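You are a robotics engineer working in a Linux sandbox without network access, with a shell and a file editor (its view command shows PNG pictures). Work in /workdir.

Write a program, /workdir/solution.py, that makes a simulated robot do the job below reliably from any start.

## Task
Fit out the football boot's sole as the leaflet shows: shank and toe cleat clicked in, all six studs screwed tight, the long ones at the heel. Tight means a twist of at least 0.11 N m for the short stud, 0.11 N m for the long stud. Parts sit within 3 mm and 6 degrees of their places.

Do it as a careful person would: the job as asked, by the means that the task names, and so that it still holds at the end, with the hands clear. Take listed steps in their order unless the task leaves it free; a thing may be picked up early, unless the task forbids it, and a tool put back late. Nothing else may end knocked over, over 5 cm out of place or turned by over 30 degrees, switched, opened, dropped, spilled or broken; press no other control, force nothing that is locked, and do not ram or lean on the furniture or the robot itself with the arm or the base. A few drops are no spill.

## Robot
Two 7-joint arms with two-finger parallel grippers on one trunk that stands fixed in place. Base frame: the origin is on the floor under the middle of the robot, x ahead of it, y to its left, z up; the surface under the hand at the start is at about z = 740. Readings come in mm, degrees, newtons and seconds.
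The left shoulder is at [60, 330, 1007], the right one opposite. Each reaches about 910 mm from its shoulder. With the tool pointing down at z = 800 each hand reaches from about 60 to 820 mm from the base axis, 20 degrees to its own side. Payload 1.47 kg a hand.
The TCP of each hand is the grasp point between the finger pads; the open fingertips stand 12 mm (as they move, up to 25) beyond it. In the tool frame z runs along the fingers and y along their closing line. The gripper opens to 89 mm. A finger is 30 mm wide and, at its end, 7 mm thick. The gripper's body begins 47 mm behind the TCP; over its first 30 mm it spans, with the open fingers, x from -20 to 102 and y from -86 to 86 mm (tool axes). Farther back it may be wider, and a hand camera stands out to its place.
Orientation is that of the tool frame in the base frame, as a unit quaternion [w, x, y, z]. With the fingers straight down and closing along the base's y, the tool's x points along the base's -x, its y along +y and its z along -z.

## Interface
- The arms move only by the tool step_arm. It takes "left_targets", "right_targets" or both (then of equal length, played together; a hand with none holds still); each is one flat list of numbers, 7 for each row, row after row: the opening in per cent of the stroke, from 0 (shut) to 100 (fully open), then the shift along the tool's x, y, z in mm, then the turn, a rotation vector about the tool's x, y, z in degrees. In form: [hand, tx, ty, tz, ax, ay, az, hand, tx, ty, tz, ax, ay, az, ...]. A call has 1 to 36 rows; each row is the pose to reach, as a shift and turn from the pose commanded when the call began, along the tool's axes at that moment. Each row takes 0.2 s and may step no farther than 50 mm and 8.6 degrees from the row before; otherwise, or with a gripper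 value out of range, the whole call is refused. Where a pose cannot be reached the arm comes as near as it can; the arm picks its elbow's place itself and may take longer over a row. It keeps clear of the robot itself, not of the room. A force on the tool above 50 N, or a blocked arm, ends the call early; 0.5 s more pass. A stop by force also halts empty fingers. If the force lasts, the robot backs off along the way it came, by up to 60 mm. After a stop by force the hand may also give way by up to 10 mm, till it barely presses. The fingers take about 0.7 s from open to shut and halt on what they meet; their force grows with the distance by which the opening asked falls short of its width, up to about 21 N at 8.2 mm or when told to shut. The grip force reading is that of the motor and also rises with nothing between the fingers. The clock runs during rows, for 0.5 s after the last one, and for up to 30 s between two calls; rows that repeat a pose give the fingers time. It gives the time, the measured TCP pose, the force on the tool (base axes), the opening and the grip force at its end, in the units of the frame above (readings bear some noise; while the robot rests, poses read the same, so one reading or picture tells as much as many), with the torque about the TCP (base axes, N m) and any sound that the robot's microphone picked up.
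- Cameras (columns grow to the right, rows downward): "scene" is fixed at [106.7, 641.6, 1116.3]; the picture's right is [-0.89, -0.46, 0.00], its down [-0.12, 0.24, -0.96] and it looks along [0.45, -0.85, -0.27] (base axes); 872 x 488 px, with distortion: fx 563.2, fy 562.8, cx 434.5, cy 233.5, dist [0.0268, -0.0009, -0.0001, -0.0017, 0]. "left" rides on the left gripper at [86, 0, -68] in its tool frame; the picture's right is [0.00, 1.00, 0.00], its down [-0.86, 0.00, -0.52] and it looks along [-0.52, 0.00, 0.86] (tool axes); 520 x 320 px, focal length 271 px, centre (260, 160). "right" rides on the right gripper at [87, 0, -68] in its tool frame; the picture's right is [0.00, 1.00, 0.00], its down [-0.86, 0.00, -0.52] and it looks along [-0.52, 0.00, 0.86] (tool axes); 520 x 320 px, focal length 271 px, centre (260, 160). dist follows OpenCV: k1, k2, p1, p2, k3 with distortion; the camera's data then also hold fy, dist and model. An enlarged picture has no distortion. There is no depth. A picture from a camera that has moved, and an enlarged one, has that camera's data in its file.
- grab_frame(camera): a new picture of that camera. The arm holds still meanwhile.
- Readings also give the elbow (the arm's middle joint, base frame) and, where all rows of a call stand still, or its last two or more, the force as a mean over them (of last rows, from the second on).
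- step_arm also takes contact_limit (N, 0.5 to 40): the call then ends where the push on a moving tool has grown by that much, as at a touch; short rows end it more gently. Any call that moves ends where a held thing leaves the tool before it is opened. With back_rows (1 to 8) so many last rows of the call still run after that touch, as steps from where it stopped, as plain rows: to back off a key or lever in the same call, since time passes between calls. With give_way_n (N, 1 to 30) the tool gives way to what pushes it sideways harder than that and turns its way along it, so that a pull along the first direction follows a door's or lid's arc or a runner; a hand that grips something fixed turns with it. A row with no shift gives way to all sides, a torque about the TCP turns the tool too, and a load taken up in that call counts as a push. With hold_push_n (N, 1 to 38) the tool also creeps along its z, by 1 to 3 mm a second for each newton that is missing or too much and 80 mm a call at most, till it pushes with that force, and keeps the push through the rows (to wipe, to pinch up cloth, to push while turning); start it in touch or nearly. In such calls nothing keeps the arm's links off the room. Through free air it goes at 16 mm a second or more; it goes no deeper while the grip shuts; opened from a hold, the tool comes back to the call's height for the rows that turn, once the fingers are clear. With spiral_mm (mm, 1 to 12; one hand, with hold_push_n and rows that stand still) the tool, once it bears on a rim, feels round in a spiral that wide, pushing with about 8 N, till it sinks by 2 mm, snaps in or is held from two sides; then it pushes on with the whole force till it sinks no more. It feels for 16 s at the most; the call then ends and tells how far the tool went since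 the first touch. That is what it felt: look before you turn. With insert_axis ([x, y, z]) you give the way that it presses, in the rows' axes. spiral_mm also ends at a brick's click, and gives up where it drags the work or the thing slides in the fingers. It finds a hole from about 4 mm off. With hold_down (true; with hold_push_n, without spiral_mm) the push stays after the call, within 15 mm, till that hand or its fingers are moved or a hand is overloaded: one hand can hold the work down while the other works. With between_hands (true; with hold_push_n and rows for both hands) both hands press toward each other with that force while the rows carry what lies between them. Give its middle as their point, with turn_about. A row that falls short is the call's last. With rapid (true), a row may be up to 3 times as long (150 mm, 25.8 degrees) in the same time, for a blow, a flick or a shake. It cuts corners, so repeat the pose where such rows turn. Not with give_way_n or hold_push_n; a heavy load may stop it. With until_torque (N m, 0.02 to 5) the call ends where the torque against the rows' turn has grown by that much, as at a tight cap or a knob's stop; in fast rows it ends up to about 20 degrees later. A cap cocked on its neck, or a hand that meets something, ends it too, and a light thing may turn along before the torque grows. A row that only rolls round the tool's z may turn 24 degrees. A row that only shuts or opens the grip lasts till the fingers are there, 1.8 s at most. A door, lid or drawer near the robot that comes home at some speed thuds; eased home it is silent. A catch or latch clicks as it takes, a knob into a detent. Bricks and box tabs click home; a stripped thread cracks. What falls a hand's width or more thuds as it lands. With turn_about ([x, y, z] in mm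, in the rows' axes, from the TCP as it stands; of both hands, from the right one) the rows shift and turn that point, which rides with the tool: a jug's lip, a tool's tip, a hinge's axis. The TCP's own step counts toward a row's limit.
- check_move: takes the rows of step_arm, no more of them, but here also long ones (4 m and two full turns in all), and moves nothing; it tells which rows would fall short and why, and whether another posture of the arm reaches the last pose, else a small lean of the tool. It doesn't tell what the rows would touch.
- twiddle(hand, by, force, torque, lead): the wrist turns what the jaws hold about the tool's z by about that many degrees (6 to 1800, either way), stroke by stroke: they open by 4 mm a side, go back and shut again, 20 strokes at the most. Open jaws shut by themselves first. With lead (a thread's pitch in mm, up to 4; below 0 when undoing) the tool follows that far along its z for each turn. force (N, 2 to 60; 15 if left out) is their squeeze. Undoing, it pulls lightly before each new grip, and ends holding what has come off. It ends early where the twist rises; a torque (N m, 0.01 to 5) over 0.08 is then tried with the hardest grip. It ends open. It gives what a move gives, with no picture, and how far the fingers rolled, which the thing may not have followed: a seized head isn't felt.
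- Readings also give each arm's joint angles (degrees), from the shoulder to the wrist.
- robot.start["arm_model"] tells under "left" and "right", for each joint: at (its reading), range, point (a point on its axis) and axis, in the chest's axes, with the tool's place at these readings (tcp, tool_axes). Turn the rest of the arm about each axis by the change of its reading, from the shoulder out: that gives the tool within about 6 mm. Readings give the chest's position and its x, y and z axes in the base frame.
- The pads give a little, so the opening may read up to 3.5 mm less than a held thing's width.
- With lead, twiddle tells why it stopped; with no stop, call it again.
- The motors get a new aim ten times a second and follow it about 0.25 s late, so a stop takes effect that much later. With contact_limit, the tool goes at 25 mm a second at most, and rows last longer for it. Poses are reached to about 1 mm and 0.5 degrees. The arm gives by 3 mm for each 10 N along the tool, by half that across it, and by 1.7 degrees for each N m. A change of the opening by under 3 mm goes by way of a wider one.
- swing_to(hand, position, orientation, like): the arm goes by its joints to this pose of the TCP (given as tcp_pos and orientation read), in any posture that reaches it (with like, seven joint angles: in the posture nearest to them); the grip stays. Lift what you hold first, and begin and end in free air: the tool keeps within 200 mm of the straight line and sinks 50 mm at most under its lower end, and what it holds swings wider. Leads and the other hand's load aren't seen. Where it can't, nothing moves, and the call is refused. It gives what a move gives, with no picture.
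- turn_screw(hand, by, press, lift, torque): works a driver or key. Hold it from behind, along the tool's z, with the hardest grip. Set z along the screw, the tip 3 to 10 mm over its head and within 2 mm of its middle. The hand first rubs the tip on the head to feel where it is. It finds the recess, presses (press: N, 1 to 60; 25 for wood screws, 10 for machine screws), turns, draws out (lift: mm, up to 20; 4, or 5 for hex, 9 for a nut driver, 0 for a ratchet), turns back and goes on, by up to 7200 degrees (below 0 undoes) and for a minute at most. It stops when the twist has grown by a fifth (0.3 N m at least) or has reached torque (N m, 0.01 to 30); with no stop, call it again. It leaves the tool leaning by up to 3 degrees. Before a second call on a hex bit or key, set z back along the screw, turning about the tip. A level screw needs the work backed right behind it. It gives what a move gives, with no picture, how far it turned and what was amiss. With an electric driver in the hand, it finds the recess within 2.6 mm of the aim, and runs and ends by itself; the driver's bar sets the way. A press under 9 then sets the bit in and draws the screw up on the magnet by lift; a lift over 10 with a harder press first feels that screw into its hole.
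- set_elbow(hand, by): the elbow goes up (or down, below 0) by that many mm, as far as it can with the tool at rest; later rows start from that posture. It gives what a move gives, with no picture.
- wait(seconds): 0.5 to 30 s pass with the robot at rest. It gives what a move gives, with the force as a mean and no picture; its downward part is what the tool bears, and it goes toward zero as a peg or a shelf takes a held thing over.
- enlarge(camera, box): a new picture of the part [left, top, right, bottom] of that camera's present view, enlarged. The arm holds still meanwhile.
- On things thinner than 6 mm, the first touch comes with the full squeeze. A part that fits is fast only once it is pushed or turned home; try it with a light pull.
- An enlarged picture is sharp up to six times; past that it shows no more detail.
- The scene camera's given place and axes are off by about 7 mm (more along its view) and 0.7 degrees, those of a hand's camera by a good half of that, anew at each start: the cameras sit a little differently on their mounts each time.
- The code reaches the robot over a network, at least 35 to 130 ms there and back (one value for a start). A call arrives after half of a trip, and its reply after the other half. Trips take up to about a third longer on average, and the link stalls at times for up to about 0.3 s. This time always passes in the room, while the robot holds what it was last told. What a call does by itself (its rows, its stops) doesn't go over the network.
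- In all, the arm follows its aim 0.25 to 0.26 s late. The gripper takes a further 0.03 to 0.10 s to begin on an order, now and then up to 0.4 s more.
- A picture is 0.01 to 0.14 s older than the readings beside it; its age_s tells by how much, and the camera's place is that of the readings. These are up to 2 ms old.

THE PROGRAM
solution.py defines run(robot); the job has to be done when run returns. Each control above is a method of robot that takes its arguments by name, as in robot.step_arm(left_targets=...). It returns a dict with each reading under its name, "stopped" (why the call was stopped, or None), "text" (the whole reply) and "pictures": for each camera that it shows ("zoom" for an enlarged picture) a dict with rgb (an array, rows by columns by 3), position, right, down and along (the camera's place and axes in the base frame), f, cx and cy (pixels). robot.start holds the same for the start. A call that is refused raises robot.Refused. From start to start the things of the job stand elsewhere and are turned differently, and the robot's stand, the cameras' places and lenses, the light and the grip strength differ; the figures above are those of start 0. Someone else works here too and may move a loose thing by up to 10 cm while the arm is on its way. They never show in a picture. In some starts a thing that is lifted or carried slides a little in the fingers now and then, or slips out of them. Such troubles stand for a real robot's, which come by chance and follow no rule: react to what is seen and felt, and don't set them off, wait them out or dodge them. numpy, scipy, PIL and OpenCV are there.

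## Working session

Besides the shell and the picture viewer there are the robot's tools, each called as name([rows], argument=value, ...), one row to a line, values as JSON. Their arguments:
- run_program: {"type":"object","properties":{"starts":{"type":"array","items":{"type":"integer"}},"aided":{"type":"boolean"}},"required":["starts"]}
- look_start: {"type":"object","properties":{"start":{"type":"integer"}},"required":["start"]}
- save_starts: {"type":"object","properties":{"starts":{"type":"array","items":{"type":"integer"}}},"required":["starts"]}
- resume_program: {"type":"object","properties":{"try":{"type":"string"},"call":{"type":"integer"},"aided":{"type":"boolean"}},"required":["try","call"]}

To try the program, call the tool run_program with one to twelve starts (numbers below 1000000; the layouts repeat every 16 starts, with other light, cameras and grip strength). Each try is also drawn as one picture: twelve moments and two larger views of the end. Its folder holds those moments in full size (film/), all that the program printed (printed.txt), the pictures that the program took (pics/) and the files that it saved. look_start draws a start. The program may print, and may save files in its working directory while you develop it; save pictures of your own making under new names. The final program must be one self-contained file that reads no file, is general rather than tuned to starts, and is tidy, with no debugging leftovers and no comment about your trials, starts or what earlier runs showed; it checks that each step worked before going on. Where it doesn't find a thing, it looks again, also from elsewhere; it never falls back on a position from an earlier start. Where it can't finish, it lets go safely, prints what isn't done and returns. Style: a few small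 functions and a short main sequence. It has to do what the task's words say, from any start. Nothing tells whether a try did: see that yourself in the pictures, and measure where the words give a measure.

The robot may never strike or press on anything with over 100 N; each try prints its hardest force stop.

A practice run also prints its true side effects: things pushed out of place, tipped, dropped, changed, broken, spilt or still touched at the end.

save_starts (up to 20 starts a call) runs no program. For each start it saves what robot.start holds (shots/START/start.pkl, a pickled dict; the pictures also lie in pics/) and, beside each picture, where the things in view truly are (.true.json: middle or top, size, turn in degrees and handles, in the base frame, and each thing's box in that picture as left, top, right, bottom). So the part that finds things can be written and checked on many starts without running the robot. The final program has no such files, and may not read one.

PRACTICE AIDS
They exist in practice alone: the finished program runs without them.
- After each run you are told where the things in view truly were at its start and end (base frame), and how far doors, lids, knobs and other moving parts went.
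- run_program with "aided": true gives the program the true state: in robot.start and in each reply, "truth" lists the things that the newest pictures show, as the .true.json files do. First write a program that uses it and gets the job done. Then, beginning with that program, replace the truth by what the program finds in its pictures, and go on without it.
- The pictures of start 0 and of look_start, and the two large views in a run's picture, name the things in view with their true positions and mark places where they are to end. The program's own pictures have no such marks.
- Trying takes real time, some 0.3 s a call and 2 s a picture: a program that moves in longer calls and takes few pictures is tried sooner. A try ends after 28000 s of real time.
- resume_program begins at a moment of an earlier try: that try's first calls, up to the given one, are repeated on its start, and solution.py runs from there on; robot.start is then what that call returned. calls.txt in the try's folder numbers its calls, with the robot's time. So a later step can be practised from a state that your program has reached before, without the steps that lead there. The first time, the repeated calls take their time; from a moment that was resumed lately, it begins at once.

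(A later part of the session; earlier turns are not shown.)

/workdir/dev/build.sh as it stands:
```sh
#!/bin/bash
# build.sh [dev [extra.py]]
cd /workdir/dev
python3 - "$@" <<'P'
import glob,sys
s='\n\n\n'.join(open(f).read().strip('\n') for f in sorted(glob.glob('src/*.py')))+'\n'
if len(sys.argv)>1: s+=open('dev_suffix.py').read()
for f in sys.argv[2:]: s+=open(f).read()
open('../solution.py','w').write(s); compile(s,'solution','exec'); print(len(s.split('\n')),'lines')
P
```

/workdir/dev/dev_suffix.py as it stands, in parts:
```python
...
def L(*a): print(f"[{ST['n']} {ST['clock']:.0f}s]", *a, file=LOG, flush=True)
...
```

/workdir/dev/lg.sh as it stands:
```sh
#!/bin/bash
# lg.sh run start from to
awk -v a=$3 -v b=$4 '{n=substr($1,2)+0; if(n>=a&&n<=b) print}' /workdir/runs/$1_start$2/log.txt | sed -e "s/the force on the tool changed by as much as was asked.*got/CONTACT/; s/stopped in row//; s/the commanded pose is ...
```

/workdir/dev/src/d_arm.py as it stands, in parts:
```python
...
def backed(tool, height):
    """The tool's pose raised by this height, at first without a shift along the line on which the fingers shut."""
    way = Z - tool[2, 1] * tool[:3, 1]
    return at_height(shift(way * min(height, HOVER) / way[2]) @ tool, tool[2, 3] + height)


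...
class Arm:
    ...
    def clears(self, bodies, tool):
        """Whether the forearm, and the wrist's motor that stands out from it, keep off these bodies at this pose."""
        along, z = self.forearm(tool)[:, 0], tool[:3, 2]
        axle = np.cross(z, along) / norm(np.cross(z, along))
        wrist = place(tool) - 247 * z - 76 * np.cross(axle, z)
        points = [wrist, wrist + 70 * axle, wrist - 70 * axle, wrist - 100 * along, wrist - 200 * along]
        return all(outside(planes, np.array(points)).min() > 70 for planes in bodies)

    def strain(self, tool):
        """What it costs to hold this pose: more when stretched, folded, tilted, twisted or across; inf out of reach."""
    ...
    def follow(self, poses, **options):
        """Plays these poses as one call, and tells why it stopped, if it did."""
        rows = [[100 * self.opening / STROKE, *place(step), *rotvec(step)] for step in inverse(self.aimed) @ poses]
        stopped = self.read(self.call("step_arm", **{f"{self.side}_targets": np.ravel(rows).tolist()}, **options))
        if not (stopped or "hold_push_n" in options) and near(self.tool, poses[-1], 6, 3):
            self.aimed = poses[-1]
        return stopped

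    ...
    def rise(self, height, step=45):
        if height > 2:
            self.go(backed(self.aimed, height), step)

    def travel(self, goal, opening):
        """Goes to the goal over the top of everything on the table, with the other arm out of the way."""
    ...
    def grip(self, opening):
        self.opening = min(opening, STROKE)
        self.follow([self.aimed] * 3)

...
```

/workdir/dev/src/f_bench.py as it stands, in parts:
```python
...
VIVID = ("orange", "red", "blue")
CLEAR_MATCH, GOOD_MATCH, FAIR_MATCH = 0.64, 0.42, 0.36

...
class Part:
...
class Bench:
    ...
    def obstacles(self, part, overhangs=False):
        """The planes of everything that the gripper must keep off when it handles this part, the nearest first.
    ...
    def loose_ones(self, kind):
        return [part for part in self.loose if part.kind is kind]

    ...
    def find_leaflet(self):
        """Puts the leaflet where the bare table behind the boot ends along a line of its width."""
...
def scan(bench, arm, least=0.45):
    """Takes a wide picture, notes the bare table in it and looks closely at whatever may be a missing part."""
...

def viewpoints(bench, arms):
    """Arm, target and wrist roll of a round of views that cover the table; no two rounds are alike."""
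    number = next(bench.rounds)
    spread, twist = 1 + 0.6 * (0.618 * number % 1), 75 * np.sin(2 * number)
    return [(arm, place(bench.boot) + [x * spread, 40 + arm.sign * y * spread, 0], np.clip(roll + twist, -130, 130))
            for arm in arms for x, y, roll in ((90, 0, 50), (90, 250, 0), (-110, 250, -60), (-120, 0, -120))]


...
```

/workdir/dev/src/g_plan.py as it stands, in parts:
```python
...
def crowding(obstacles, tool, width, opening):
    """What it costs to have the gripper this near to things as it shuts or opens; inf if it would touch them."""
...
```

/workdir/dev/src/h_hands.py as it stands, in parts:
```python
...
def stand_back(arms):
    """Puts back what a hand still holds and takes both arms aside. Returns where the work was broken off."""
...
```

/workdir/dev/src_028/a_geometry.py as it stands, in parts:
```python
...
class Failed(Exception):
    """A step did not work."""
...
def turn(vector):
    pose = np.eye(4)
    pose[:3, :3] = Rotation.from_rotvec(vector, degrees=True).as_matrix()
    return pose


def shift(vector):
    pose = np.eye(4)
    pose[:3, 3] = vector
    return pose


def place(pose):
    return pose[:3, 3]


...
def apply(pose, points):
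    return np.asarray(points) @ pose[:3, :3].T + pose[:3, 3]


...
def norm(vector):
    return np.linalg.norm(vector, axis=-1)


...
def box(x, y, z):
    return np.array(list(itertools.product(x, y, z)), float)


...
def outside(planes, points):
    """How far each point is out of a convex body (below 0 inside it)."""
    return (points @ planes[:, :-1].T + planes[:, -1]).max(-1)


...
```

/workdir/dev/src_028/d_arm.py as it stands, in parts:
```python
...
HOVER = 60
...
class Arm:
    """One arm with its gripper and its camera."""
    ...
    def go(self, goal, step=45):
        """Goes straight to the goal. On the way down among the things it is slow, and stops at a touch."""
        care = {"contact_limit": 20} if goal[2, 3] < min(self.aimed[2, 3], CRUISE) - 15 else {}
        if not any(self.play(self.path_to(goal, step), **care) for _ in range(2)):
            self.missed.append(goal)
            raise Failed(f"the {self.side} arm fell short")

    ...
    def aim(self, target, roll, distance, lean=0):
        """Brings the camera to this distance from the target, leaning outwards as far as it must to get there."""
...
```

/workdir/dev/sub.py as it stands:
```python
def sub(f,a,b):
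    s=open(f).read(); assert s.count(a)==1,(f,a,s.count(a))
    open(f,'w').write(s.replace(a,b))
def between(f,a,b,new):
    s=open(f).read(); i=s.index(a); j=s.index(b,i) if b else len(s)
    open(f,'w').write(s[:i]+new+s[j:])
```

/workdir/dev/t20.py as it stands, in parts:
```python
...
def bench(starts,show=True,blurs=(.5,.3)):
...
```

```bash
cd /workdir/dev; python3 - <<'P'
from sub import *
f='src/f_bench.py'
between(f,'def viewpoints(',None,'''def viewpoints(bench, arms, pattern):
    """Arm, target, wrist roll and lean of a round of views by both arms; no two rounds are alike."""
    number = next(bench.rounds)
    spread, twist = 1 + 0.6 * (0.618 * number % 1), 75 * np.sin(2 * number)
    middle = place(bench.boot) + Y * 40
    return [(arm, middle + spread * (X * x + Y * y * arm.sign), np.clip(roll + twist, -130, 130), lean)
            for arm in arms for x, y, roll, lean in pattern]


def survey(bench, arms):
    for arm, target, roll, lean in viewpoints(bench, arms, OVER_TABLE):
        with suppress(Failed):
            arm.aim(target, roll, 340, lean)
            scan(bench, arm)
    bench.find_leaflet()


def hunt(bench, arms, kind, last_seen):
    """Looks round, from where a part was last seen outwards, and tells whether one of this kind is then known."""
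    below = np.array([*last_seen[:2], bench.level])
    views = [(0.45, (min(arms, key=lambda arm: norm(below - arm.shoulder) - 200 * arm.other.parked), below, 0, 0))]
    for least in (0.45, 0.38, 0.32, 0.32):
        spots = sorted(viewpoints(bench, arms, OVER_TABLE + UNDER_BOOT), key=lambda view: norm(view[1] - below))
        views += [(least, view) for view in spots]
    for least, (arm, target, roll, lean) in views:
        with suppress(Failed):
            arm.aim(target, roll, 340, lean)
            scan(bench, arm, least)
        if bench.loose_ones(kind):
            return True
    return False
''')
sub(f,'''CLEAR_MATCH, GOOD''','''OVER_TABLE = [(90, 0, 50, 0), (90, 250, 0, 0), (-110, 250, -60, 0), (-120, 0, -120, 0)]
UNDER_BOOT = [(0, 20, -150, 24)]
CLEAR_MATCH, GOOD''')
P
cat > x_under.py <<'P'


# ======== practice only: leave parts on the plate or drop them; go on after a lost part; no tightening
RNG = None; DROPS = {}
_carry2, _play2, _step2 = carry, Arm.play, do_step
def leave_under(bench, move):
    arm, obs = move.arm, bench.obstacles(move.part, True)
    for _ in range(30):
        p = place(bench.boot) + [RNG.uniform(-50, 55), RNG.uniform(-70, 160), RNG.uniform(35, 60)]
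        for yaw, pitch, roll in RNG.permutation(box(range(0, 360, 30), (-20, 0, 20), (-56, -44, -30, 30, 44, 56))):
            R = turn(Z * yaw) @ turn(Y * (180 + pitch)) @ turn(X * roll); tool = shift(p - R[:3, 2] * 24) @ R
            pts = apply(move.held, move.part.kind.corners)
            if arm.strain(tool) < 8 and arm.clears(bench.landmarks, tool) and all(crowding(obs, backed(tool, h), move.width, move.width + 10) < 1 and all(outside(o, apply(backed(tool, h), pts)).min() > 3 for o in obs) for h in (0, 30, 60, 90, 130)):
                arm.travel(backed(tool, HOVER), 0); arm.go(tool); arm.grip(arm.gap + 10); arm.follow([arm.aimed] * 3); arm.rise(HOVER, 15)
                L('  FORCED PLACE', move.part.kind.name, p - place(bench.boot)); raise Failed('forced')
def carry(bench, move):
    global RNG
    if RNG is None: RNG = np.random.default_rng(int(abs(move.arm.mount[:3, 3]).sum() * 1e4) + 1)
    kind, n = move.part.kind, len(bench.fitted)
    if not DROPS.get(n) and move.target[2, 3] > bench.level + 100:
        DROPS[n] = 1
        if RNG.random() < 0.5: leave_under(bench, move)
        def play(self, path, **kw):
            if len(path) < 6 or norm((place(path[0]) - place(path[-1]))[:2]) < 45 or norm((place(path[-1]) - place(move.release))[:2]) > 25: return _play2(self, path, **kw)
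            Arm.play = _play2
            k = int(len(path) * RNG.uniform(0.35, 1)); _play2(self, path[:max(k - 2, 1)])
            self.opening = self.gap + 12; self.follow(path[max(k - 2, 1):k + 1])
            L('  FORCED DROP', kind.name, place(self.tool)); raise Failed('forced')
        Arm.play = play
    try: return _carry2(bench, move)
    finally: Arm.play = _play2
def do_step(bench, arms, kind, spot, yaw):
    try: return _step2(bench, arms, kind, spot, yaw)
    except Failed as e:
        L('LOST', kind.name, e); _print('LOST', e); stand_back(arms)
        return Part(kind, bench.boot @ shift(spot + Z * kind.grip_height) @ turn(Z * yaw))
def tighten(arms, stud, home): return True
_print = print
def print(*a, **k):
    if k: _print(*a, **k)
P
./build.sh dev x_under.py; awk 'length>120' src/*.py
```

```text
1558 lines
```

run_program(starts=[208,209,210,211,212,213,215,217,218,221], aided=true)

```text
start 208: the program ran to its end; ended at 4427 s after 1703 calls; force stops 0; side effects: none; picture: runs/030_start208/film.png
truly, at the start (base frame, mm): forefoot rail middle [761.0, 55.0, 744.0], turned 154.0 degrees; forefoot rail middle [522.0, 222.0, 744.0], turned 22.0 degrees; heel bridge middle [501.0, 135.0, 744.0], turned -116.0 degrees; arch shank middle [697.0, 108.0, 746.0], turned 98.0 degrees; toe cleat middle [585.0, 101.0, 747.0], turned 21.0 degrees; short stud middle [405.0, -94.0, 750.0], turned 161.0 degrees; short stud middle [427.0, -332.0, 750.0], turned -177.0 degrees; short stud middle [655.0, -237.0, 750.0], turned 120.0 degrees; short stud middle [589.0, -325.0, 760.0], turned -39.0 degrees; long stud middle [505.0, -322.0, 752.0], turned 131.0 degrees; long stud middle [585.0, -418.0, 752.0], turned -113.0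 degrees
truly, at the end (base frame, mm): forefoot rail middle [618.0, -121.0, 877.0], turned 90.0 degrees; forefoot rail middle [568.0, -121.0, 877.0], turned -90.0 degrees; heel bridge middle [595.0, -14.0, 877.0], turned -180.0 degrees; arch shank middle [595.0, -58.0, 879.0], turned -91.0 degrees; toe cleat middle [591.0, -177.0, 880.0], turned 90.0 degrees; short stud middle [569.0, -97.0, 889.0], turned 132.0 degrees; short stud middle [569.0, -145.0, 889.0], turned -151.0 degrees; short stud middle [618.0, -145.0, 889.0], turned -30.0 degrees; long stud middle [615.0, -14.0, 891.0], turned -173.0 degrees; long stud middle [575.0, -14.0, 891.0], turned -151.0 degrees
LOST no short stud was found

start 209: the program ran to its end; ended at 3156 s after 1333 calls; force stops 0; side effects: fb stud2 on the floor; picture: runs/030_start209/film.png
truly, at the start (base frame, mm): forefoot rail middle [326.0, 132.0, 744.0], turned -169.0 degrees; forefoot rail middle [290.0, 255.0, 744.0], turned -179.0 degrees; heel bridge middle [396.0, 296.0, 744.0], turned -124.0 degrees; arch shank middle [587.0, 207.0, 746.0], turned -2.0 degrees; toe cleat middle [565.0, 137.0, 747.0], turned -133.0 degrees; short stud middle [287.0, -102.0, 750.0], turned 133.0 degrees; short stud middle [324.0, -242.0, 750.0], turned -141.0 degrees; short stud middle [538.0, -112.0, 750.0], turned -160.0 degrees; short stud middle [439.0, -175.0, 760.0], turned -39.0 degrees; long stud middle [242.0, -115.0, 752.0], turned 154.0 degrees; long stud middle [565.0, -201.0, 752.0], turned 112.0 degrees
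truly, at the end (base frame, mm): forefoot rail middle [478.0, 183.0, 753.0], turned -56.0 degrees; forefoot rail middle [467.0, 29.0, 877.0], turned 90.0 degrees; heel bridge middle [445.0, 136.0, 877.0], turned 0.0 degrees; arch shank middle [445.0, 92.0, 879.0], turned -90.0 degrees; toe cleat middle [441.0, -27.0, 880.0], turned 90.0 degrees; short stud middle [418.0, 5.0, 889.0], turned 150.0 degrees; short stud middle [418.0, 53.0, 889.0], turned 120.0 degrees; short stud middle [467.0, 5.0, 889.0], turned -31.0 degrees; long stud middle [465.0, 136.0, 891.0], turned -93.0 degrees; long stud middle [424.0, 136.0, 891.0], turned 180.0 degrees; red scrap tray middle [475.0, 740.0, 760.0], turned -90.0 degrees; new roughing drum middle [315.0, 780.0, 758.0], turned -90.0 degrees
LOST the forefoot rail could not be fitted
LOST no short stud was found

start 210: the program ran to its end; ended at 3157 s after 1344 calls; force stops 0; side effects: fb stud2 on the floor; picture: runs/030_start210/film.png
truly, at the start (base frame, mm): forefoot rail middle [430.0, 65.0, 744.0], turned -1.0 degrees; forefoot rail middle [462.0, 142.0, 744.0], turned -176.0 degrees; heel bridge middle [527.0, 146.0, 744.0], turned -83.0 degrees; arch shank middle [661.0, 163.0, 746.0], turned 90.0 degrees; toe cleat middle [622.0, 196.0, 747.0], turned 88.0 degrees; short stud middle [541.0, -229.0, 760.0], turned -90.0 degrees; short stud middle [398.0, -298.0, 750.0], turned -163.0 degrees; short stud middle [654.0, -200.0, 750.0], turned 116.0 degrees; short stud middle [589.0, -275.0, 760.0], turned -39.0 degrees; long stud middle [466.0, -255.0, 752.0], turned -87.0 degrees; long stud middle [743.0, -218.0, 752.0], turned 142.0 degrees
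truly, at the end (base frame, mm): forefoot rail middle [618.0, -71.0, 877.0], turned 90.0 degrees; forefoot rail middle [569.0, -71.0, 877.0], turned 90.0 degrees; heel bridge middle [596.0, 36.0, 877.0], turned -180.0 degrees; arch shank middle [595.0, -8.0, 879.0], turned 90.0 degrees; toe cleat middle [615.0, -72.0, 757.0], turned 106.0 degrees; short stud middle [617.0, -95.0, 889.0], turned -89.0 degrees; short stud middle [569.0, -95.0, 889.0], turned -150.0 degrees; short stud middle [569.0, -47.0, 889.0], turned -146.0 degrees; long stud middle [574.0, 36.0, 891.0], turned 150.0 degrees; new roughing drum middle [465.0, 680.0, 758.0], turned -90.0 degrees; red scrap tray middle [625.0, 640.0, 760.0], turned -90.0 degrees; brass brush middle [595.0, 880.0, 844.0], turned -90.0 degrees; spindle guard middle [608.0, 880.0, 847.0], turned -90.0 degrees; worn roughing drum middle [595.0, 880.0, 800.0], turned -90.0 degrees
LOST the toe cleat could not be fitted
LOST no short stud was found
LOST no long stud was found

start 211: the program ran to its end; ended at 8340 s after 3690 calls; force stops 0; side effects: none; picture: runs/030_start211/film.png
truly, at the start (base frame, mm): forefoot rail middle [487.0, 172.0, 744.0], turned -175.0 degrees; forefoot rail middle [566.0, 270.0, 744.0], turned 68.0 degrees; heel bridge middle [380.0, 201.0, 744.0], turned -104.0 degrees; arch shank middle [580.0, 179.0, 746.0], turned 77.0 degrees; toe cleat middle [603.0, 69.0, 747.0], turned 180.0 degrees; short stud middle [407.0, -133.0, 748.0], turned -31.0 degrees; short stud middle [410.0, -269.0, 750.0], turned 161.0 degrees; short stud middle [464.0, -130.0, 748.0], turned -2.0 degrees; short stud middle [566.0, -155.0, 750.0], turned 7.0 degrees; long stud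 middle [441.0, -225.0, 762.0], turned -22.0 degrees; long stud middle [646.0, -205.0, 752.0], turned -135.0 degrees
truly, at the end (base frame, mm): forefoot rail middle [469.0, -21.0, 877.0], turned 90.0 degrees; forefoot rail middle [517.0, -21.0, 877.0], turned 90.0 degrees; heel bridge middle [495.0, 86.0, 877.0], turned 0.0 degrees; arch shank middle [420.0, 94.0, 746.0], turned -103.0 degrees; toe cleat middle [491.0, -77.0, 880.0], turned 90.0 degrees; short stud middle [490.0, -86.0, 758.0], turned 137.0 degrees; short stud middle [469.0, -45.0, 889.0], turned -152.0 degrees; short stud middle [518.0, -45.0, 889.0], turned 60.0 degrees; short stud middle [468.0, 3.0, 889.0], turned -121.0 degrees; long stud middle [474.0, 86.0, 891.0], turned 0.0 degrees; long stud middle [448.0, 86.0, 757.0], turned 63.0 degrees; red scrap tray middle [525.0, 690.0, 760.0], turned -90.0 degrees; new roughing drum middle [365.0, 730.0, 758.0], turned -90.0 degrees; spindle guard middle [508.0, 930.0, 847.0], turned -90.0 degrees
LOST the shank could not be fitted
LOST the short stud could not be fitted
LOST no long stud was found

start 212: the program ran to its end; ended at 4539 s after 1734 calls; force stops 2, the hardest at 76 N; side effects: none; picture: runs/030_start212/film.png
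truly, at the start (base frame, mm): forefoot rail middle [337.0, -50.0, 744.0], turned 136.0 degrees; forefoot rail middle [343.0, 124.0, 744.0], turned 64.0 degrees; heel bridge middle [545.0, 152.0, 744.0], turned -98.0 degrees; arch shank middle [612.0, 301.0, 746.0], turned -162.0 degrees; toe cleat middle [548.0, 89.0, 747.0], turned -124.0 degrees; short stud middle [338.0, -119.0, 750.0], turned 107.0 degrees; short stud middle [392.0, -393.0, 750.0], turned -8.0 degrees; short stud middle [491.0, -216.0, 748.0], turned 102.0 degrees; short stud middle [548.0, -286.0, 750.0], turned -157.0 degrees; long stud middle [402.0, -329.0, 749.0], turned 43.0 degrees; long stud middle [489.0, -371.0, 762.0], turned -5.0 degrees
truly, at the end (base frame, mm): forefoot rail middle [468.0, -121.0, 877.0], turned 90.0 degrees; forefoot rail middle [518.0, -121.0, 877.0], turned 90.0 degrees; heel bridge middle [495.0, -14.0, 877.0], turned 0.0 degrees; arch shank middle [495.0, -58.0, 879.0], turned -90.0 degrees; toe cleat middle [446.0, -74.0, 755.0], turned 3.0 degrees; short stud middle [517.0, -97.0, 889.0], turned -148.0 degrees; short stud middle [468.0, -145.0, 889.0], turned 29.0 degrees; short stud middle [517.0, -145.0, 889.0], turned 29.0 degrees; short stud middle [468.0, -97.0, 889.0], turned 93.0 degrees; long stud middle [515.0, -14.0, 891.0], turned 34.0 degrees; long stud middle [475.0, -14.0, 891.0], turned -61.0 degrees
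LOST the toe cleat could not be fitted

start 213: the program ran to its end; ended at 6856 s after 2673 calls; force stops 0; side effects: fb stud4 on the floor; picture: runs/030_start213/film.png
truly, at the start (base frame, mm): forefoot rail middle [342.0, 10.0, 744.0], turned 76.0 degrees; forefoot rail middle [625.0, 193.0, 744.0], turned 74.0 degrees; heel bridge middle [575.0, 320.0, 744.0], turned -55.0 degrees; arch shank middle [678.0, 301.0, 746.0], turned 118.0 degrees; toe cleat middle [730.0, 254.0, 747.0], turned -141.0 degrees; short stud middle [455.0, 4.0, 750.0], turned 133.0 degrees; short stud middle [415.0, -190.0, 750.0], turned 54.0 degrees; short stud middle [539.0, -129.0, 760.0], turned -56.0 degrees; short stud middle [539.0, -175.0, 760.0], turned -39.0 degrees; long stud middle [377.0, -139.0, 752.0], turned -168.0 degrees; long stud middle [458.0, -251.0, 750.0], turned -81.0 degrees
truly, at the end (base frame, mm): forefoot rail middle [477.0, 40.0, 744.0], turned -90.0 degrees; forefoot rail middle [568.0, 29.0, 877.0], turned -90.0 degrees; heel bridge middle [544.0, 136.0, 877.0], turned -180.0 degrees; arch shank middle [545.0, 92.0, 879.0], turned 90.0 degrees; toe cleat middle [541.0, -27.0, 880.0], turned -89.0 degrees; short stud middle [567.0, 5.0, 889.0], turned 179.0 degrees; short stud middle [518.0, 53.0, 889.0], turned -91.0 degrees; short stud middle [503.0, 140.0, 757.0], turned -33.0 degrees; short stud middle [518.0, 5.0, 889.0], turned -29.0 degrees; long stud middle [525.0, 136.0, 891.0], turned 63.0 degrees
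LOST the forefoot rail could not be fitted
LOST the short stud could not be fitted
LOST no long stud was found

start 215: the program ran to its end; ended at 4331 s after 1725 calls; force stops 0; side effects: fb rail1 on the floor; fb stud4 on the floor; picture: runs/030_start215/film.png
truly, at the start (base frame, mm): forefoot rail middle [535.0, 280.0, 744.0], turned 109.0 degrees; forefoot rail middle [523.0, 134.0, 744.0], turned 133.0 degrees; heel bridge middle [761.0, 231.0, 744.0], turned -64.0 degrees; arch shank middle [686.0, 327.0, 746.0], turned -122.0 degrees; toe cleat middle [786.0, 122.0, 747.0], turned 103.0 degrees; short stud middle [493.0, -60.0, 750.0], turned -178.0 degrees; short stud middle [529.0, -315.0, 750.0], turned 162.0 degrees; short stud middle [639.0, -179.0, 760.0], turned -56.0 degrees; short stud middle [639.0, -225.0, 760.0], turned -39.0 degrees; long stud middle [480.0, -237.0, 752.0], turned -95.0 degrees; long stud middle [639.0, -271.0, 762.0], turned -5.0 degrees
truly, at the end (base frame, mm): forefoot rail middle [668.0, -21.0, 877.0], turned 90.0 degrees; heel bridge middle [644.0, 86.0, 877.0], turned 0.0 degrees; arch shank middle [645.0, 42.0, 879.0], turned 90.0 degrees; toe cleat middle [641.0, -77.0, 880.0], turned 90.0 degrees; short stud middle [619.0, -45.0, 889.0], turned 152.0 degrees; short stud middle [631.0, 36.0, 758.0], turned -73.0 degrees; short stud middle [668.0, -45.0, 889.0], turned 30.0 degrees; short stud middle [618.0, 3.0, 889.0], turned -125.0 degrees; long stud middle [624.0, 86.0, 891.0], turned 31.0 degrees; new roughing drum middle [515.0, 730.0, 758.0], turned -90.0 degrees; red scrap tray middle [675.0, 690.0, 760.0], turned -90.0 degrees
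LOST no forefoot rail was found
LOST no short stud was found
LOST no long stud was found

start 217: the program ran to its end; ended at 3511 s after 2373 calls; force stops 0; side effects: none; picture: runs/030_start217/film.png
truly, at the start (base frame, mm): forefoot rail middle [627.0, 258.0, 744.0], turned 81.0 degrees; forefoot rail middle [468.0, 304.0, 744.0], turned -137.0 degrees; heel bridge middle [542.0, 155.0, 744.0], turned -87.0 degrees; arch shank middle [448.0, 213.0, 746.0], turned -109.0 degrees; toe cleat middle [706.0, 10.0, 747.0], turned 166.0 degrees; short stud middle [422.0, -163.0, 750.0], turned 45.0 degrees; short stud middle [409.0, -351.0, 750.0], turned 136.0 degrees; short stud middle [526.0, -177.0, 750.0], turned 32.0 degrees; short stud middle [539.0, -275.0, 760.0], turned -39.0 degrees; long stud middle [358.0, -281.0, 752.0], turned -81.0 degrees; long stud middle [539.0, -321.0, 762.0], turned -5.0 degrees
truly, at the end (base frame, mm): forefoot rail middle [507.0, -97.0, 753.0], turned -50.0 degrees; forefoot rail middle [567.0, -71.0, 877.0], turned 90.0 degrees; heel bridge middle [542.0, 155.0, 744.0], turned -87.0 degrees; arch shank middle [545.0, -8.0, 879.0], turned -90.0 degrees; toe cleat middle [541.0, -127.0, 880.0], turned 90.0 degrees; short stud middle [502.0, 26.0, 758.0], turned -88.0 degrees; short stud middle [409.0, -351.0, 750.0], turned 136.0 degrees; short stud middle [526.0, -177.0, 750.0], turned 32.0 degrees; short stud middle [539.0, -275.0, 760.0], turned -39.0 degrees; long stud middle [358.0, -281.0, 752.0], turned -81.0 degrees
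LOST the forefoot rail could not be fitted
LOST the heel bridge could not be fitted
LOST the short stud could not be fitted
LOST the short stud could not be fitted
LOST the short stud could not be fitted
LOST the short stud could not be fitted
LOST the long stud could not be fitted
LOST the long stud could not be fitted

start 218: the program ran to its end; ended at 4882 s after 2101 calls; force stops 0; side effects: none; picture: runs/030_start218/film.png
truly, at the start (base frame, mm): forefoot rail middle [562.0, 124.0, 744.0], turned 9.0 degrees; forefoot rail middle [367.0, 381.0, 744.0], turned -150.0 degrees; heel bridge middle [340.0, 221.0, 744.0], turned -90.0 degrees; arch shank middle [683.0, 339.0, 746.0], turned 171.0 degrees; toe cleat middle [551.0, 307.0, 747.0], turned -103.0 degrees; short stud middle [292.0, 32.0, 750.0], turned -95.0 degrees; short stud middle [418.0, -266.0, 750.0], turned 109.0 degrees; short stud middle [557.0, -110.0, 750.0], turned 140.0 degrees; short stud middle [554.0, -44.0, 750.0], turned 96.0 degrees; long stud middle [256.0, -154.0, 752.0], turned 99.0 degrees; long stud middle [628.0, -108.0, 752.0], turned 9.0 degrees
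truly, at the end (base frame, mm): forefoot rail middle [419.0, 29.0, 877.0], turned 90.0 degrees; forefoot rail middle [467.0, 29.0, 877.0], turned 90.0 degrees; heel bridge middle [445.0, 136.0, 877.0], turned 180.0 degrees; arch shank middle [486.0, 54.0, 757.0], turned -178.0 degrees; toe cleat middle [441.0, -27.0, 880.0], turned -90.0 degrees; short stud middle [418.0, 53.0, 889.0], turned 31.0 degrees; short stud middle [350.0, 105.0, 749.0], turned 147.0 degrees; short stud middle [467.0, 5.0, 889.0], turned 89.0 degrees; short stud middle [418.0, 5.0, 889.0], turned 90.0 degrees; long stud middle [256.0, -154.0, 752.0], turned 99.0 degrees; long stud middle [591.0, -36.0, 752.0], turned 127.0 degrees
LOST the shank could not be fitted
LOST the short stud could not be fitted
LOST the long stud could not be fitted
LOST the long stud could not be fitted

start 221: the program ran to its end; ended at 5606 s after 2161 calls; force stops 0; side effects: fb stud5 on the floor; picture: runs/030_start221/film.png
truly, at the start (base frame, mm): forefoot rail middle [399.0, -41.0, 744.0], turned -103.0 degrees; forefoot rail middle [333.0, 176.0, 744.0], turned -58.0 degrees; heel bridge middle [419.0, 135.0, 744.0], turned -95.0 degrees; arch shank middle [709.0, 123.0, 746.0], turned 159.0 degrees; toe cleat middle [562.0, 185.0, 747.0], turned -106.0 degrees; short stud middle [354.0, -159.0, 750.0], turned 25.0 degrees; short stud middle [392.0, -286.0, 748.0], turned 175.0 degrees; short stud middle [589.0, -168.0, 750.0], turned 41.0 degrees; short stud middle [547.0, -198.0, 750.0], turned -172.0 degrees; long stud middle [339.0, -306.0, 752.0], turned 101.0 degrees; long stud middle [470.0, -382.0, 749.0], turned -20.0 degrees
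truly, at the end (base frame, mm): forefoot rail middle [518.0, -70.0, 877.0], turned -90.0 degrees; forefoot rail middle [468.0, -71.0, 877.0], turned -89.0 degrees; heel bridge middle [495.0, 36.0, 877.0], turned 180.0 degrees; arch shank middle [495.0, -8.0, 879.0], turned 90.0 degrees; toe cleat middle [491.0, -127.0, 880.0], turned 91.0 degrees; short stud middle [518.0, -95.0, 889.0], turned -91.0 degrees; short stud middle [484.0, -105.0, 882.0], turned 26.0 degrees; short stud middle [469.0, -47.0, 889.0], turned -178.0 degrees; short stud middle [469.0, -95.0, 889.0], turned -87.0 degrees; long stud middle [474.0, 36.0, 891.0], turned -176.0 degrees; red scrap tray middle [525.0, 640.0, 760.0], turned -90.0 degrees; new roughing drum middle [365.0, 680.0, 758.0], turned -90.0 degrees; spindle guard middle [508.0, 880.0, 847.0], turned -90.0 degrees
LOST the short stud could not be fitted
LOST no long stud was found
```

```bash
cd /workdir; cp -r dev/src dev/src_030; (cd dev; ./build.sh); for s in 208 209 210 211 212 213 215 217 218 221; do echo "== $s"; grep FAILED runs/030_start$s/log.txt | grep -v forced | sed 's/^\[[^]]*\] //; s/stopped in row [0-9]* ([a-z ]*)://; s/short stud\|long stud\|forefoot rail\|heel bridge\|toe cleat\|shank/P/' | cut -c1-100 | sort | uniq -c | sort -rn | head -4; done; grep -B3 -A1 "passed its limit" runs/030_start212/log.txt | grep -v FAILED | cut -c1-210
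```

```text
1439 lines
== 208
      2 approach FAILED: the right arm fell short
      1 put_in FAILED: the P is not clicked in
      1 pick_up FAILED: the P did not come up
      1 lower FAILED: the right arm was stopped:  the held thing left the tool; the commanded pose is now th
== 209
     12 plan FAILED: the fingers cannot get at the P
      2 pick_up FAILED: the P did not come up
      1 do_step FAILED: the P could not be fitted
      1 do_step FAILED: no P was found
== 210
     15 plan FAILED: the fingers cannot get at the P
      2 do_step FAILED: no P was found
      1 do_step FAILED: the P could not be fitted
== 211
     24 approach FAILED: the P is not where it was expected
      2 pick_up FAILED: the P did not come up
      2 do_step FAILED: the P could not be fitted
      2 carry FAILED: the right arm was stopped:  the arm was blocked (forearm on something outside); the co
== 212
      2 approach FAILED: the right arm fell short
      2 approach FAILED: the P is not where it was expected
      1 do_step FAILED: the P could not be fitted
== 213
     16 approach FAILED: the P is not where it was expected
      2 pick_up FAILED: the P did not come up
      2 do_step FAILED: the P could not be fitted
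      1 pick_up FAILED: the fingers met something over the P
== 215
      3 do_step FAILED: no P was found
      1 pick_up FAILED: the P did not come up
      1 carry FAILED: the left arm was stopped:  the held thing left the tool; the commanded pose is now the
== 217
     94 approach FAILED: the right arm fell short
     35 approach FAILED: the left arm fell short
      8 do_step FAILED: the P could not be fitted
      1 pick_up FAILED: the fingers met something over the P
== 218
     46 approach FAILED: the left arm fell short
      4 do_step FAILED: the P could not be fitted
      1 put_in FAILED: the P is not clicked in
      1 pick_up FAILED: the P did not come up
== 221
      1 plan FAILED: the fingers cannot get at the P
      1 do_step FAILED: the P could not be fitted
      1 do_step FAILED: no P was found
      1 carry FAILED: the left arm was stopped:  the held thing left the tool; the commanded pose is now the
[467 1150s]     right step_arm {} [319.3, 46.4, 923.4] F [-0.6, 0.4, -0.9] gap 0.1 ['right hand out of reach, approached as far as the arm can: row 1 (row 1: the arm would meet the other arm; short by 32.0 mm a
[469 1152s]     right step_arm {} [319.3, 46.4, 923.4] F [-1.6, 0.4, 0.5] gap 0.1 ['right hand out of reach, approached as far as the arm can: row 1 (row 1: the arm would meet the other arm; short by 32.0 mm an
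[471 1154s]     right step_arm {} [319.3, 46.4, 923.4] F [1.4, 0.4, -0.3] gap 0.1 ['right hand out of reach, approached as far as the arm can: row 1 (row 1: the arm would meet the other arm; short by 33.0 mm an
[475 1163s]     left step_arm {} [331.0, 63.0, 989.3] F [-0.7, -0.9, -0.2] gap 88.8 ['stopped in row 2 (left hand): the force on the tool passed its limit at 59 N (the readings are from after the stop) (hand on
[480 1172s]     right step_arm {} [303.5, 37.4, 923.5] F [0.5, 0.7, -0.4] gap 0.1 ['right hand out of reach, approached as far as the arm can: row 1 (row 1: the arm would meet the other arm; short by 10.0 mm an
[482 1174s]     right step_arm {} [303.4, 37.6, 923.4] F [0.1, 0.1, -0.4] gap 0.1 ['right hand out of reach, approached as far as the arm can: row 1 (row 1: the arm would meet the other arm; short by 31.0 mm an
[484 1176s]     right step_arm {} [303.4, 37.6, 923.4] F [0.5, 0.4, 0.5] gap 0.1 ['right hand out of reach, approached as far as the arm can: row 1 (row 1: the arm would meet the other arm; short by 32.0 mm and
[486 1178s]     right step_arm {} [303.4, 37.6, 923.4] F [-0.3, -0.2, 0.4] gap 0.1 ['right hand out of reach, approached as far as the arm can: row 1 (row 1: the arm would meet the other arm; short by 32.0 mm a
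[491 1185s]     right step_arm {} [273.3, 33.7, 974.3] F [0.0, -1.5, -0.2] gap 0.1 ['stopped in row 3 (left hand): the force on the tool passed its limit at 76 N (the readings are from after the stop) (hand on 
[497 1194s]   identify  [441.8 -64.6 748.1] -> toe cleat 0.66/0 [440.1 -72.4 746. ] y173 t90 | true [436.0, -73.0, 751.0] y0 t90 2s
```

```bash
cd /workdir; S='s/[a-z]* hand out of reach, approached as far as the arm can: row [0-9]* (row/OOR/; s/ F \[[^]]*\]//; s/(1 is at the shoulder)//; s/(the readings are from after the stop)//'; dev/lg.sh 030 212 425 492 300 | sed "$S" | cut -c1-200 | grep -v "on sole" | head -26; awk '$1>=425 && $1<=492' runs/030_start212/joints.txt | sed 's/  */ /g' | cut -c1-120; for s in 217 218; do echo == $s; grep "out of reach" runs/030_start$s/log.txt | sed 's/.*(row [0-9]*: //; s/; short.*//' | sort | uniq -c | sort -rn | head -3; grep -m2 REFUSED runs/030_start$s/log.txt | cut -c1-260; tail -2 runs/030_start$s/joints.txt; done
```

```text
[427 1070s] identify ['toe cleat'] [402.9 -92.8 751.3] -> none best 0.08 | true [436, -73, 751] y0 t90 1s
[432 1078s] identify ['toe cleat'] [ 491. -177.1 882.1] -> none best 0.61 | true [436, -73, 751] y0 t90 2s
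[439 1090s] identify [449.9 -71.8 748.1] -> toe cleat 0.68/0 [436.1 -70. 750.9] y-178 t87 | true [436, -73, 751] y0 t90 3s
[439 1090s] hunt True
[439 1090s] plan toe cleat at [436.1 -70. 750.9] y-178 t87 right cost 7.7 tilt 56->56 roll [ 60. 65. -67.]->[ 59. 64. -71.] side 0 depth -5.9 w 0.0/0 to [402.8 -92.2 750.9] y-178 t87 16s
[444 1124s] identify ['toe cleat'] [436.1 -70. 750.9] -> none best 0.63 | true [436, -73, 751] y0 t90 2s
[445 1127s] right {} [319.7, 46.1, 923.7] gap 0.1 ['OOR 3: the arm would meet the other arm; short by 11.0 mm and 0.0 degrees)']
[447 1129s] right {} [319.3, 46.4, 923.4] gap 0.1 ['OOR 1: the arm would meet the other arm; short by 23.0 mm and 0.0 degrees)']
[449 1131s] right {} [319.3, 46.4, 923.4] gap 0.1 ['OOR 1: the arm would meet the other arm; short by 33.0 mm and 0.0 degrees)']
[451 1133s] right {} [319.3, 46.4, 923.4] gap 0.1 ['OOR 1: the arm would meet the other arm; short by 33.0 mm and 0.0 degrees)']
[453 1136s] right {} [319.3, 46.4, 923.4] gap 0.1 ['OOR 1: the arm would meet the other arm; short by 33.0 mm and 0.0 degrees)']
[455 1138s] right {} [319.3, 46.4, 923.4] gap 0.1 ['OOR 1: the arm would meet the other arm; short by 32.0 mm and 0.0 degrees)']
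[456 1139s] approach FAILED: the toe cleat is not where it was expected
[457 1140s] right {} [319.3, 46.4, 923.4] gap 0.1 ['OOR 1: the arm would meet the other arm; short by 33.0 mm and 0.0 degrees)']
[459 1142s] right {} [319.3, 46.4, 923.4] gap 0.1 ['OOR 1: the arm would meet the other arm; short by 33.0 mm and 0.0 degrees)']
[461 1144s] right {} [319.3, 46.4, 923.4] gap 0.1 ['OOR 1: the arm would meet the other arm; short by 33.0 mm and 0.0 degrees)']
[463 1146s] right {} [319.3, 46.4, 923.4] gap 0.1 ['OOR 1: the arm would meet the other arm; short by 32.0 mm and 0.0 degrees)']
[465 1148s] right {} [319.3, 46.4, 923.4] gap 0.1 ['OOR 1: the arm would meet the other arm; short by 33.0 mm and 0.0 degrees)']
[467 1150s] right {} [319.3, 46.4, 923.4] gap 0.1 ['OOR 1: the arm would meet the other arm; short by 32.0 mm and 0.0 degrees)']
[469 1152s] right {} [319.3, 46.4, 923.4] gap 0.1 ['OOR 1: the arm would meet the other arm; short by 32.0 mm and 0.0 degrees)']
[471 1154s] right {} [319.3, 46.4, 923.4] gap 0.1 ['OOR 1: the arm would meet the other arm; short by 33.0 mm and 0.0 degrees)']
[475 1163s] left {} [331, 63, 989.3] gap 88.8 [' 2 (left hand): the force on the tool passed its limit at 59 N  (hand on the other arm); ']
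[480 1172s] right {} [303.5, 37.4, 923.5] gap 0.1 ['OOR 1: the arm would meet the other arm; short by 10.0 mm and 0.0 degrees)']
[482 1174s] right {} [303.4, 37.6, 923.4] gap 0.1 ['OOR 1: the arm would meet the other arm; short by 31.0 mm and 2.0 degrees)']
[484 1176s] right {} [303.4, 37.6, 923.4] gap 0.1 ['OOR 1: the arm would meet the other arm; short by 32.0 mm and 0.0 degrees)']
[486 1178s] right {} [303.4, 37.6, 923.4] gap 0.1 ['OOR 1: the arm would meet the other arm; short by 32.0 mm and 0.0 degrees)']
426 right [399.5 -89.4 959.8] tilt 0 [ 20. -10. 15. 128. 3. 61. -92.] [ 55. -317. 1302.]
428 right [ 485.7 -528.3 1051.5] tilt 0 [-20. -2. -5. 106. -0. 76. 0.] [ 96. -348. 1301.]
430 right [ 481.9 -179.4 965.8] tilt 0 [ 2. -4. 17. 121. 2. 63. -1.] [ 92. -313. 1305.]
433 right [454.6 -49.6 975.2] tilt 0 [ 11. 3. 25. 112. -1. 65. 1.] [ 118. -298. 1296.]
435 right [ 485.8 -529.9 1049.8] tilt 0 [-23. -2. -2. 105. 0. 77. -0.] [ 101. -351. 1302.]
437 left [ 289.4 -146. 975.1] tilt 0 [ 28. 14. 40. 102. -10. 68. -33.] [ 137. 249. 1283.]
440 left [ 485.6 530.6 1050.4] tilt 0 [-22. -2. -4. 105. -0. 77. 0.] [ 98. 350. 1299.]
443 right [362. 4. 842.9] tilt 56 [-58. -42. 122. 119. -19. 61. 33.] [ -19. -125. 1206.]
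448 right [319.3 46.4 923.4] tilt 56 [-52. -37. 119. 109. -20. 76. 30.] [ -26. -148. 1224.]
452 right [319.3 46.4 923.4] tilt 56 [-52. -37. 119. 109. -20. 76. 30.] [ -26. -148. 1224.]
456 right [319.3 46.4 923.4] tilt 56 [-52. -37. 119. 109. -20. 76. 30.] [ -26. -148. 1224.]
460 right [319.3 46.4 923.4] tilt 56 [-52. -37. 119. 109. -20. 76. 30.] [ -26. -148. 1224.]
464 right [319.3 46.4 923.4] tilt 56 [-52. -37. 119. 109. -20. 76. 30.] [ -26. -148. 1224.]
468 right [319.3 46.4 923.4] tilt 56 [-52. -37. 119. 109. -20. 76. 30.] [ -26. -148. 1224.]
472 right [319.3 46.4 923.4] tilt 56 [-52. -37. 119. 109. -20. 76. 30.] [ -26. -148. 1224.]
475 left [331. 63. 989.3] tilt 1 [ 24. -18. 18. 130. 5. 68. -98.] [ 14. 334. 1299.]
478 left [ 485.9 528.9 1049.5] tilt 0 [-21. -2. -4. 105. -0. 76. 0.] [ 98. 347. 1303.]
483 right [303.4 37.6 923.4] tilt 55 [-44. -32. 115. 116. -22. 73. 34.] [ -32. -174. 1243.]
487 right [303.4 37.6 923.4] tilt 55 [-44. -32. 115. 116. -22. 73. 34.] [ -34. -174. 1242.]
488 left [369.2 166.6 976.3] tilt 1 [ 11. -24. 15. 138. 7. 66. -60.] [ -12. 327. 1296.]
491 right [273.3 33.7 974.3] tilt 52 [-32. -22. 108. 116. -28. 80. 37.] [ -16. -224. 1273.]
== 217
    844 the arm would meet the other arm
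[637 1225s] REFUSED swing_to was refused: it found no way there; nothing moved
[639 1226s] REFUSED swing_to was refused: it found no way there; nothing moved
2369 right [372.4 152.4 919.5] tilt 56 [ 62.  36.  20.  89. -62.  90.  40.] [ 142. -136. 1219.]
2373 right [372.4 152.4 919.5] tilt 56 [ 62.  36.  20.  89. -62.  90.  40.] [ 142. -136. 1219.]
== 218
    338 the arm would meet the robot's body
2097 left [168.6  62.6 907.6] tilt 64 [ -4. -22. 102. 137. -26.  83.  39.] [ -60.  273. 1272.]
2101 left [168.6  62.6 907.6] tilt 64 [ -4. -22. 102. 137. -26.  83.  39.] [ -60.  273. 1272.]
```

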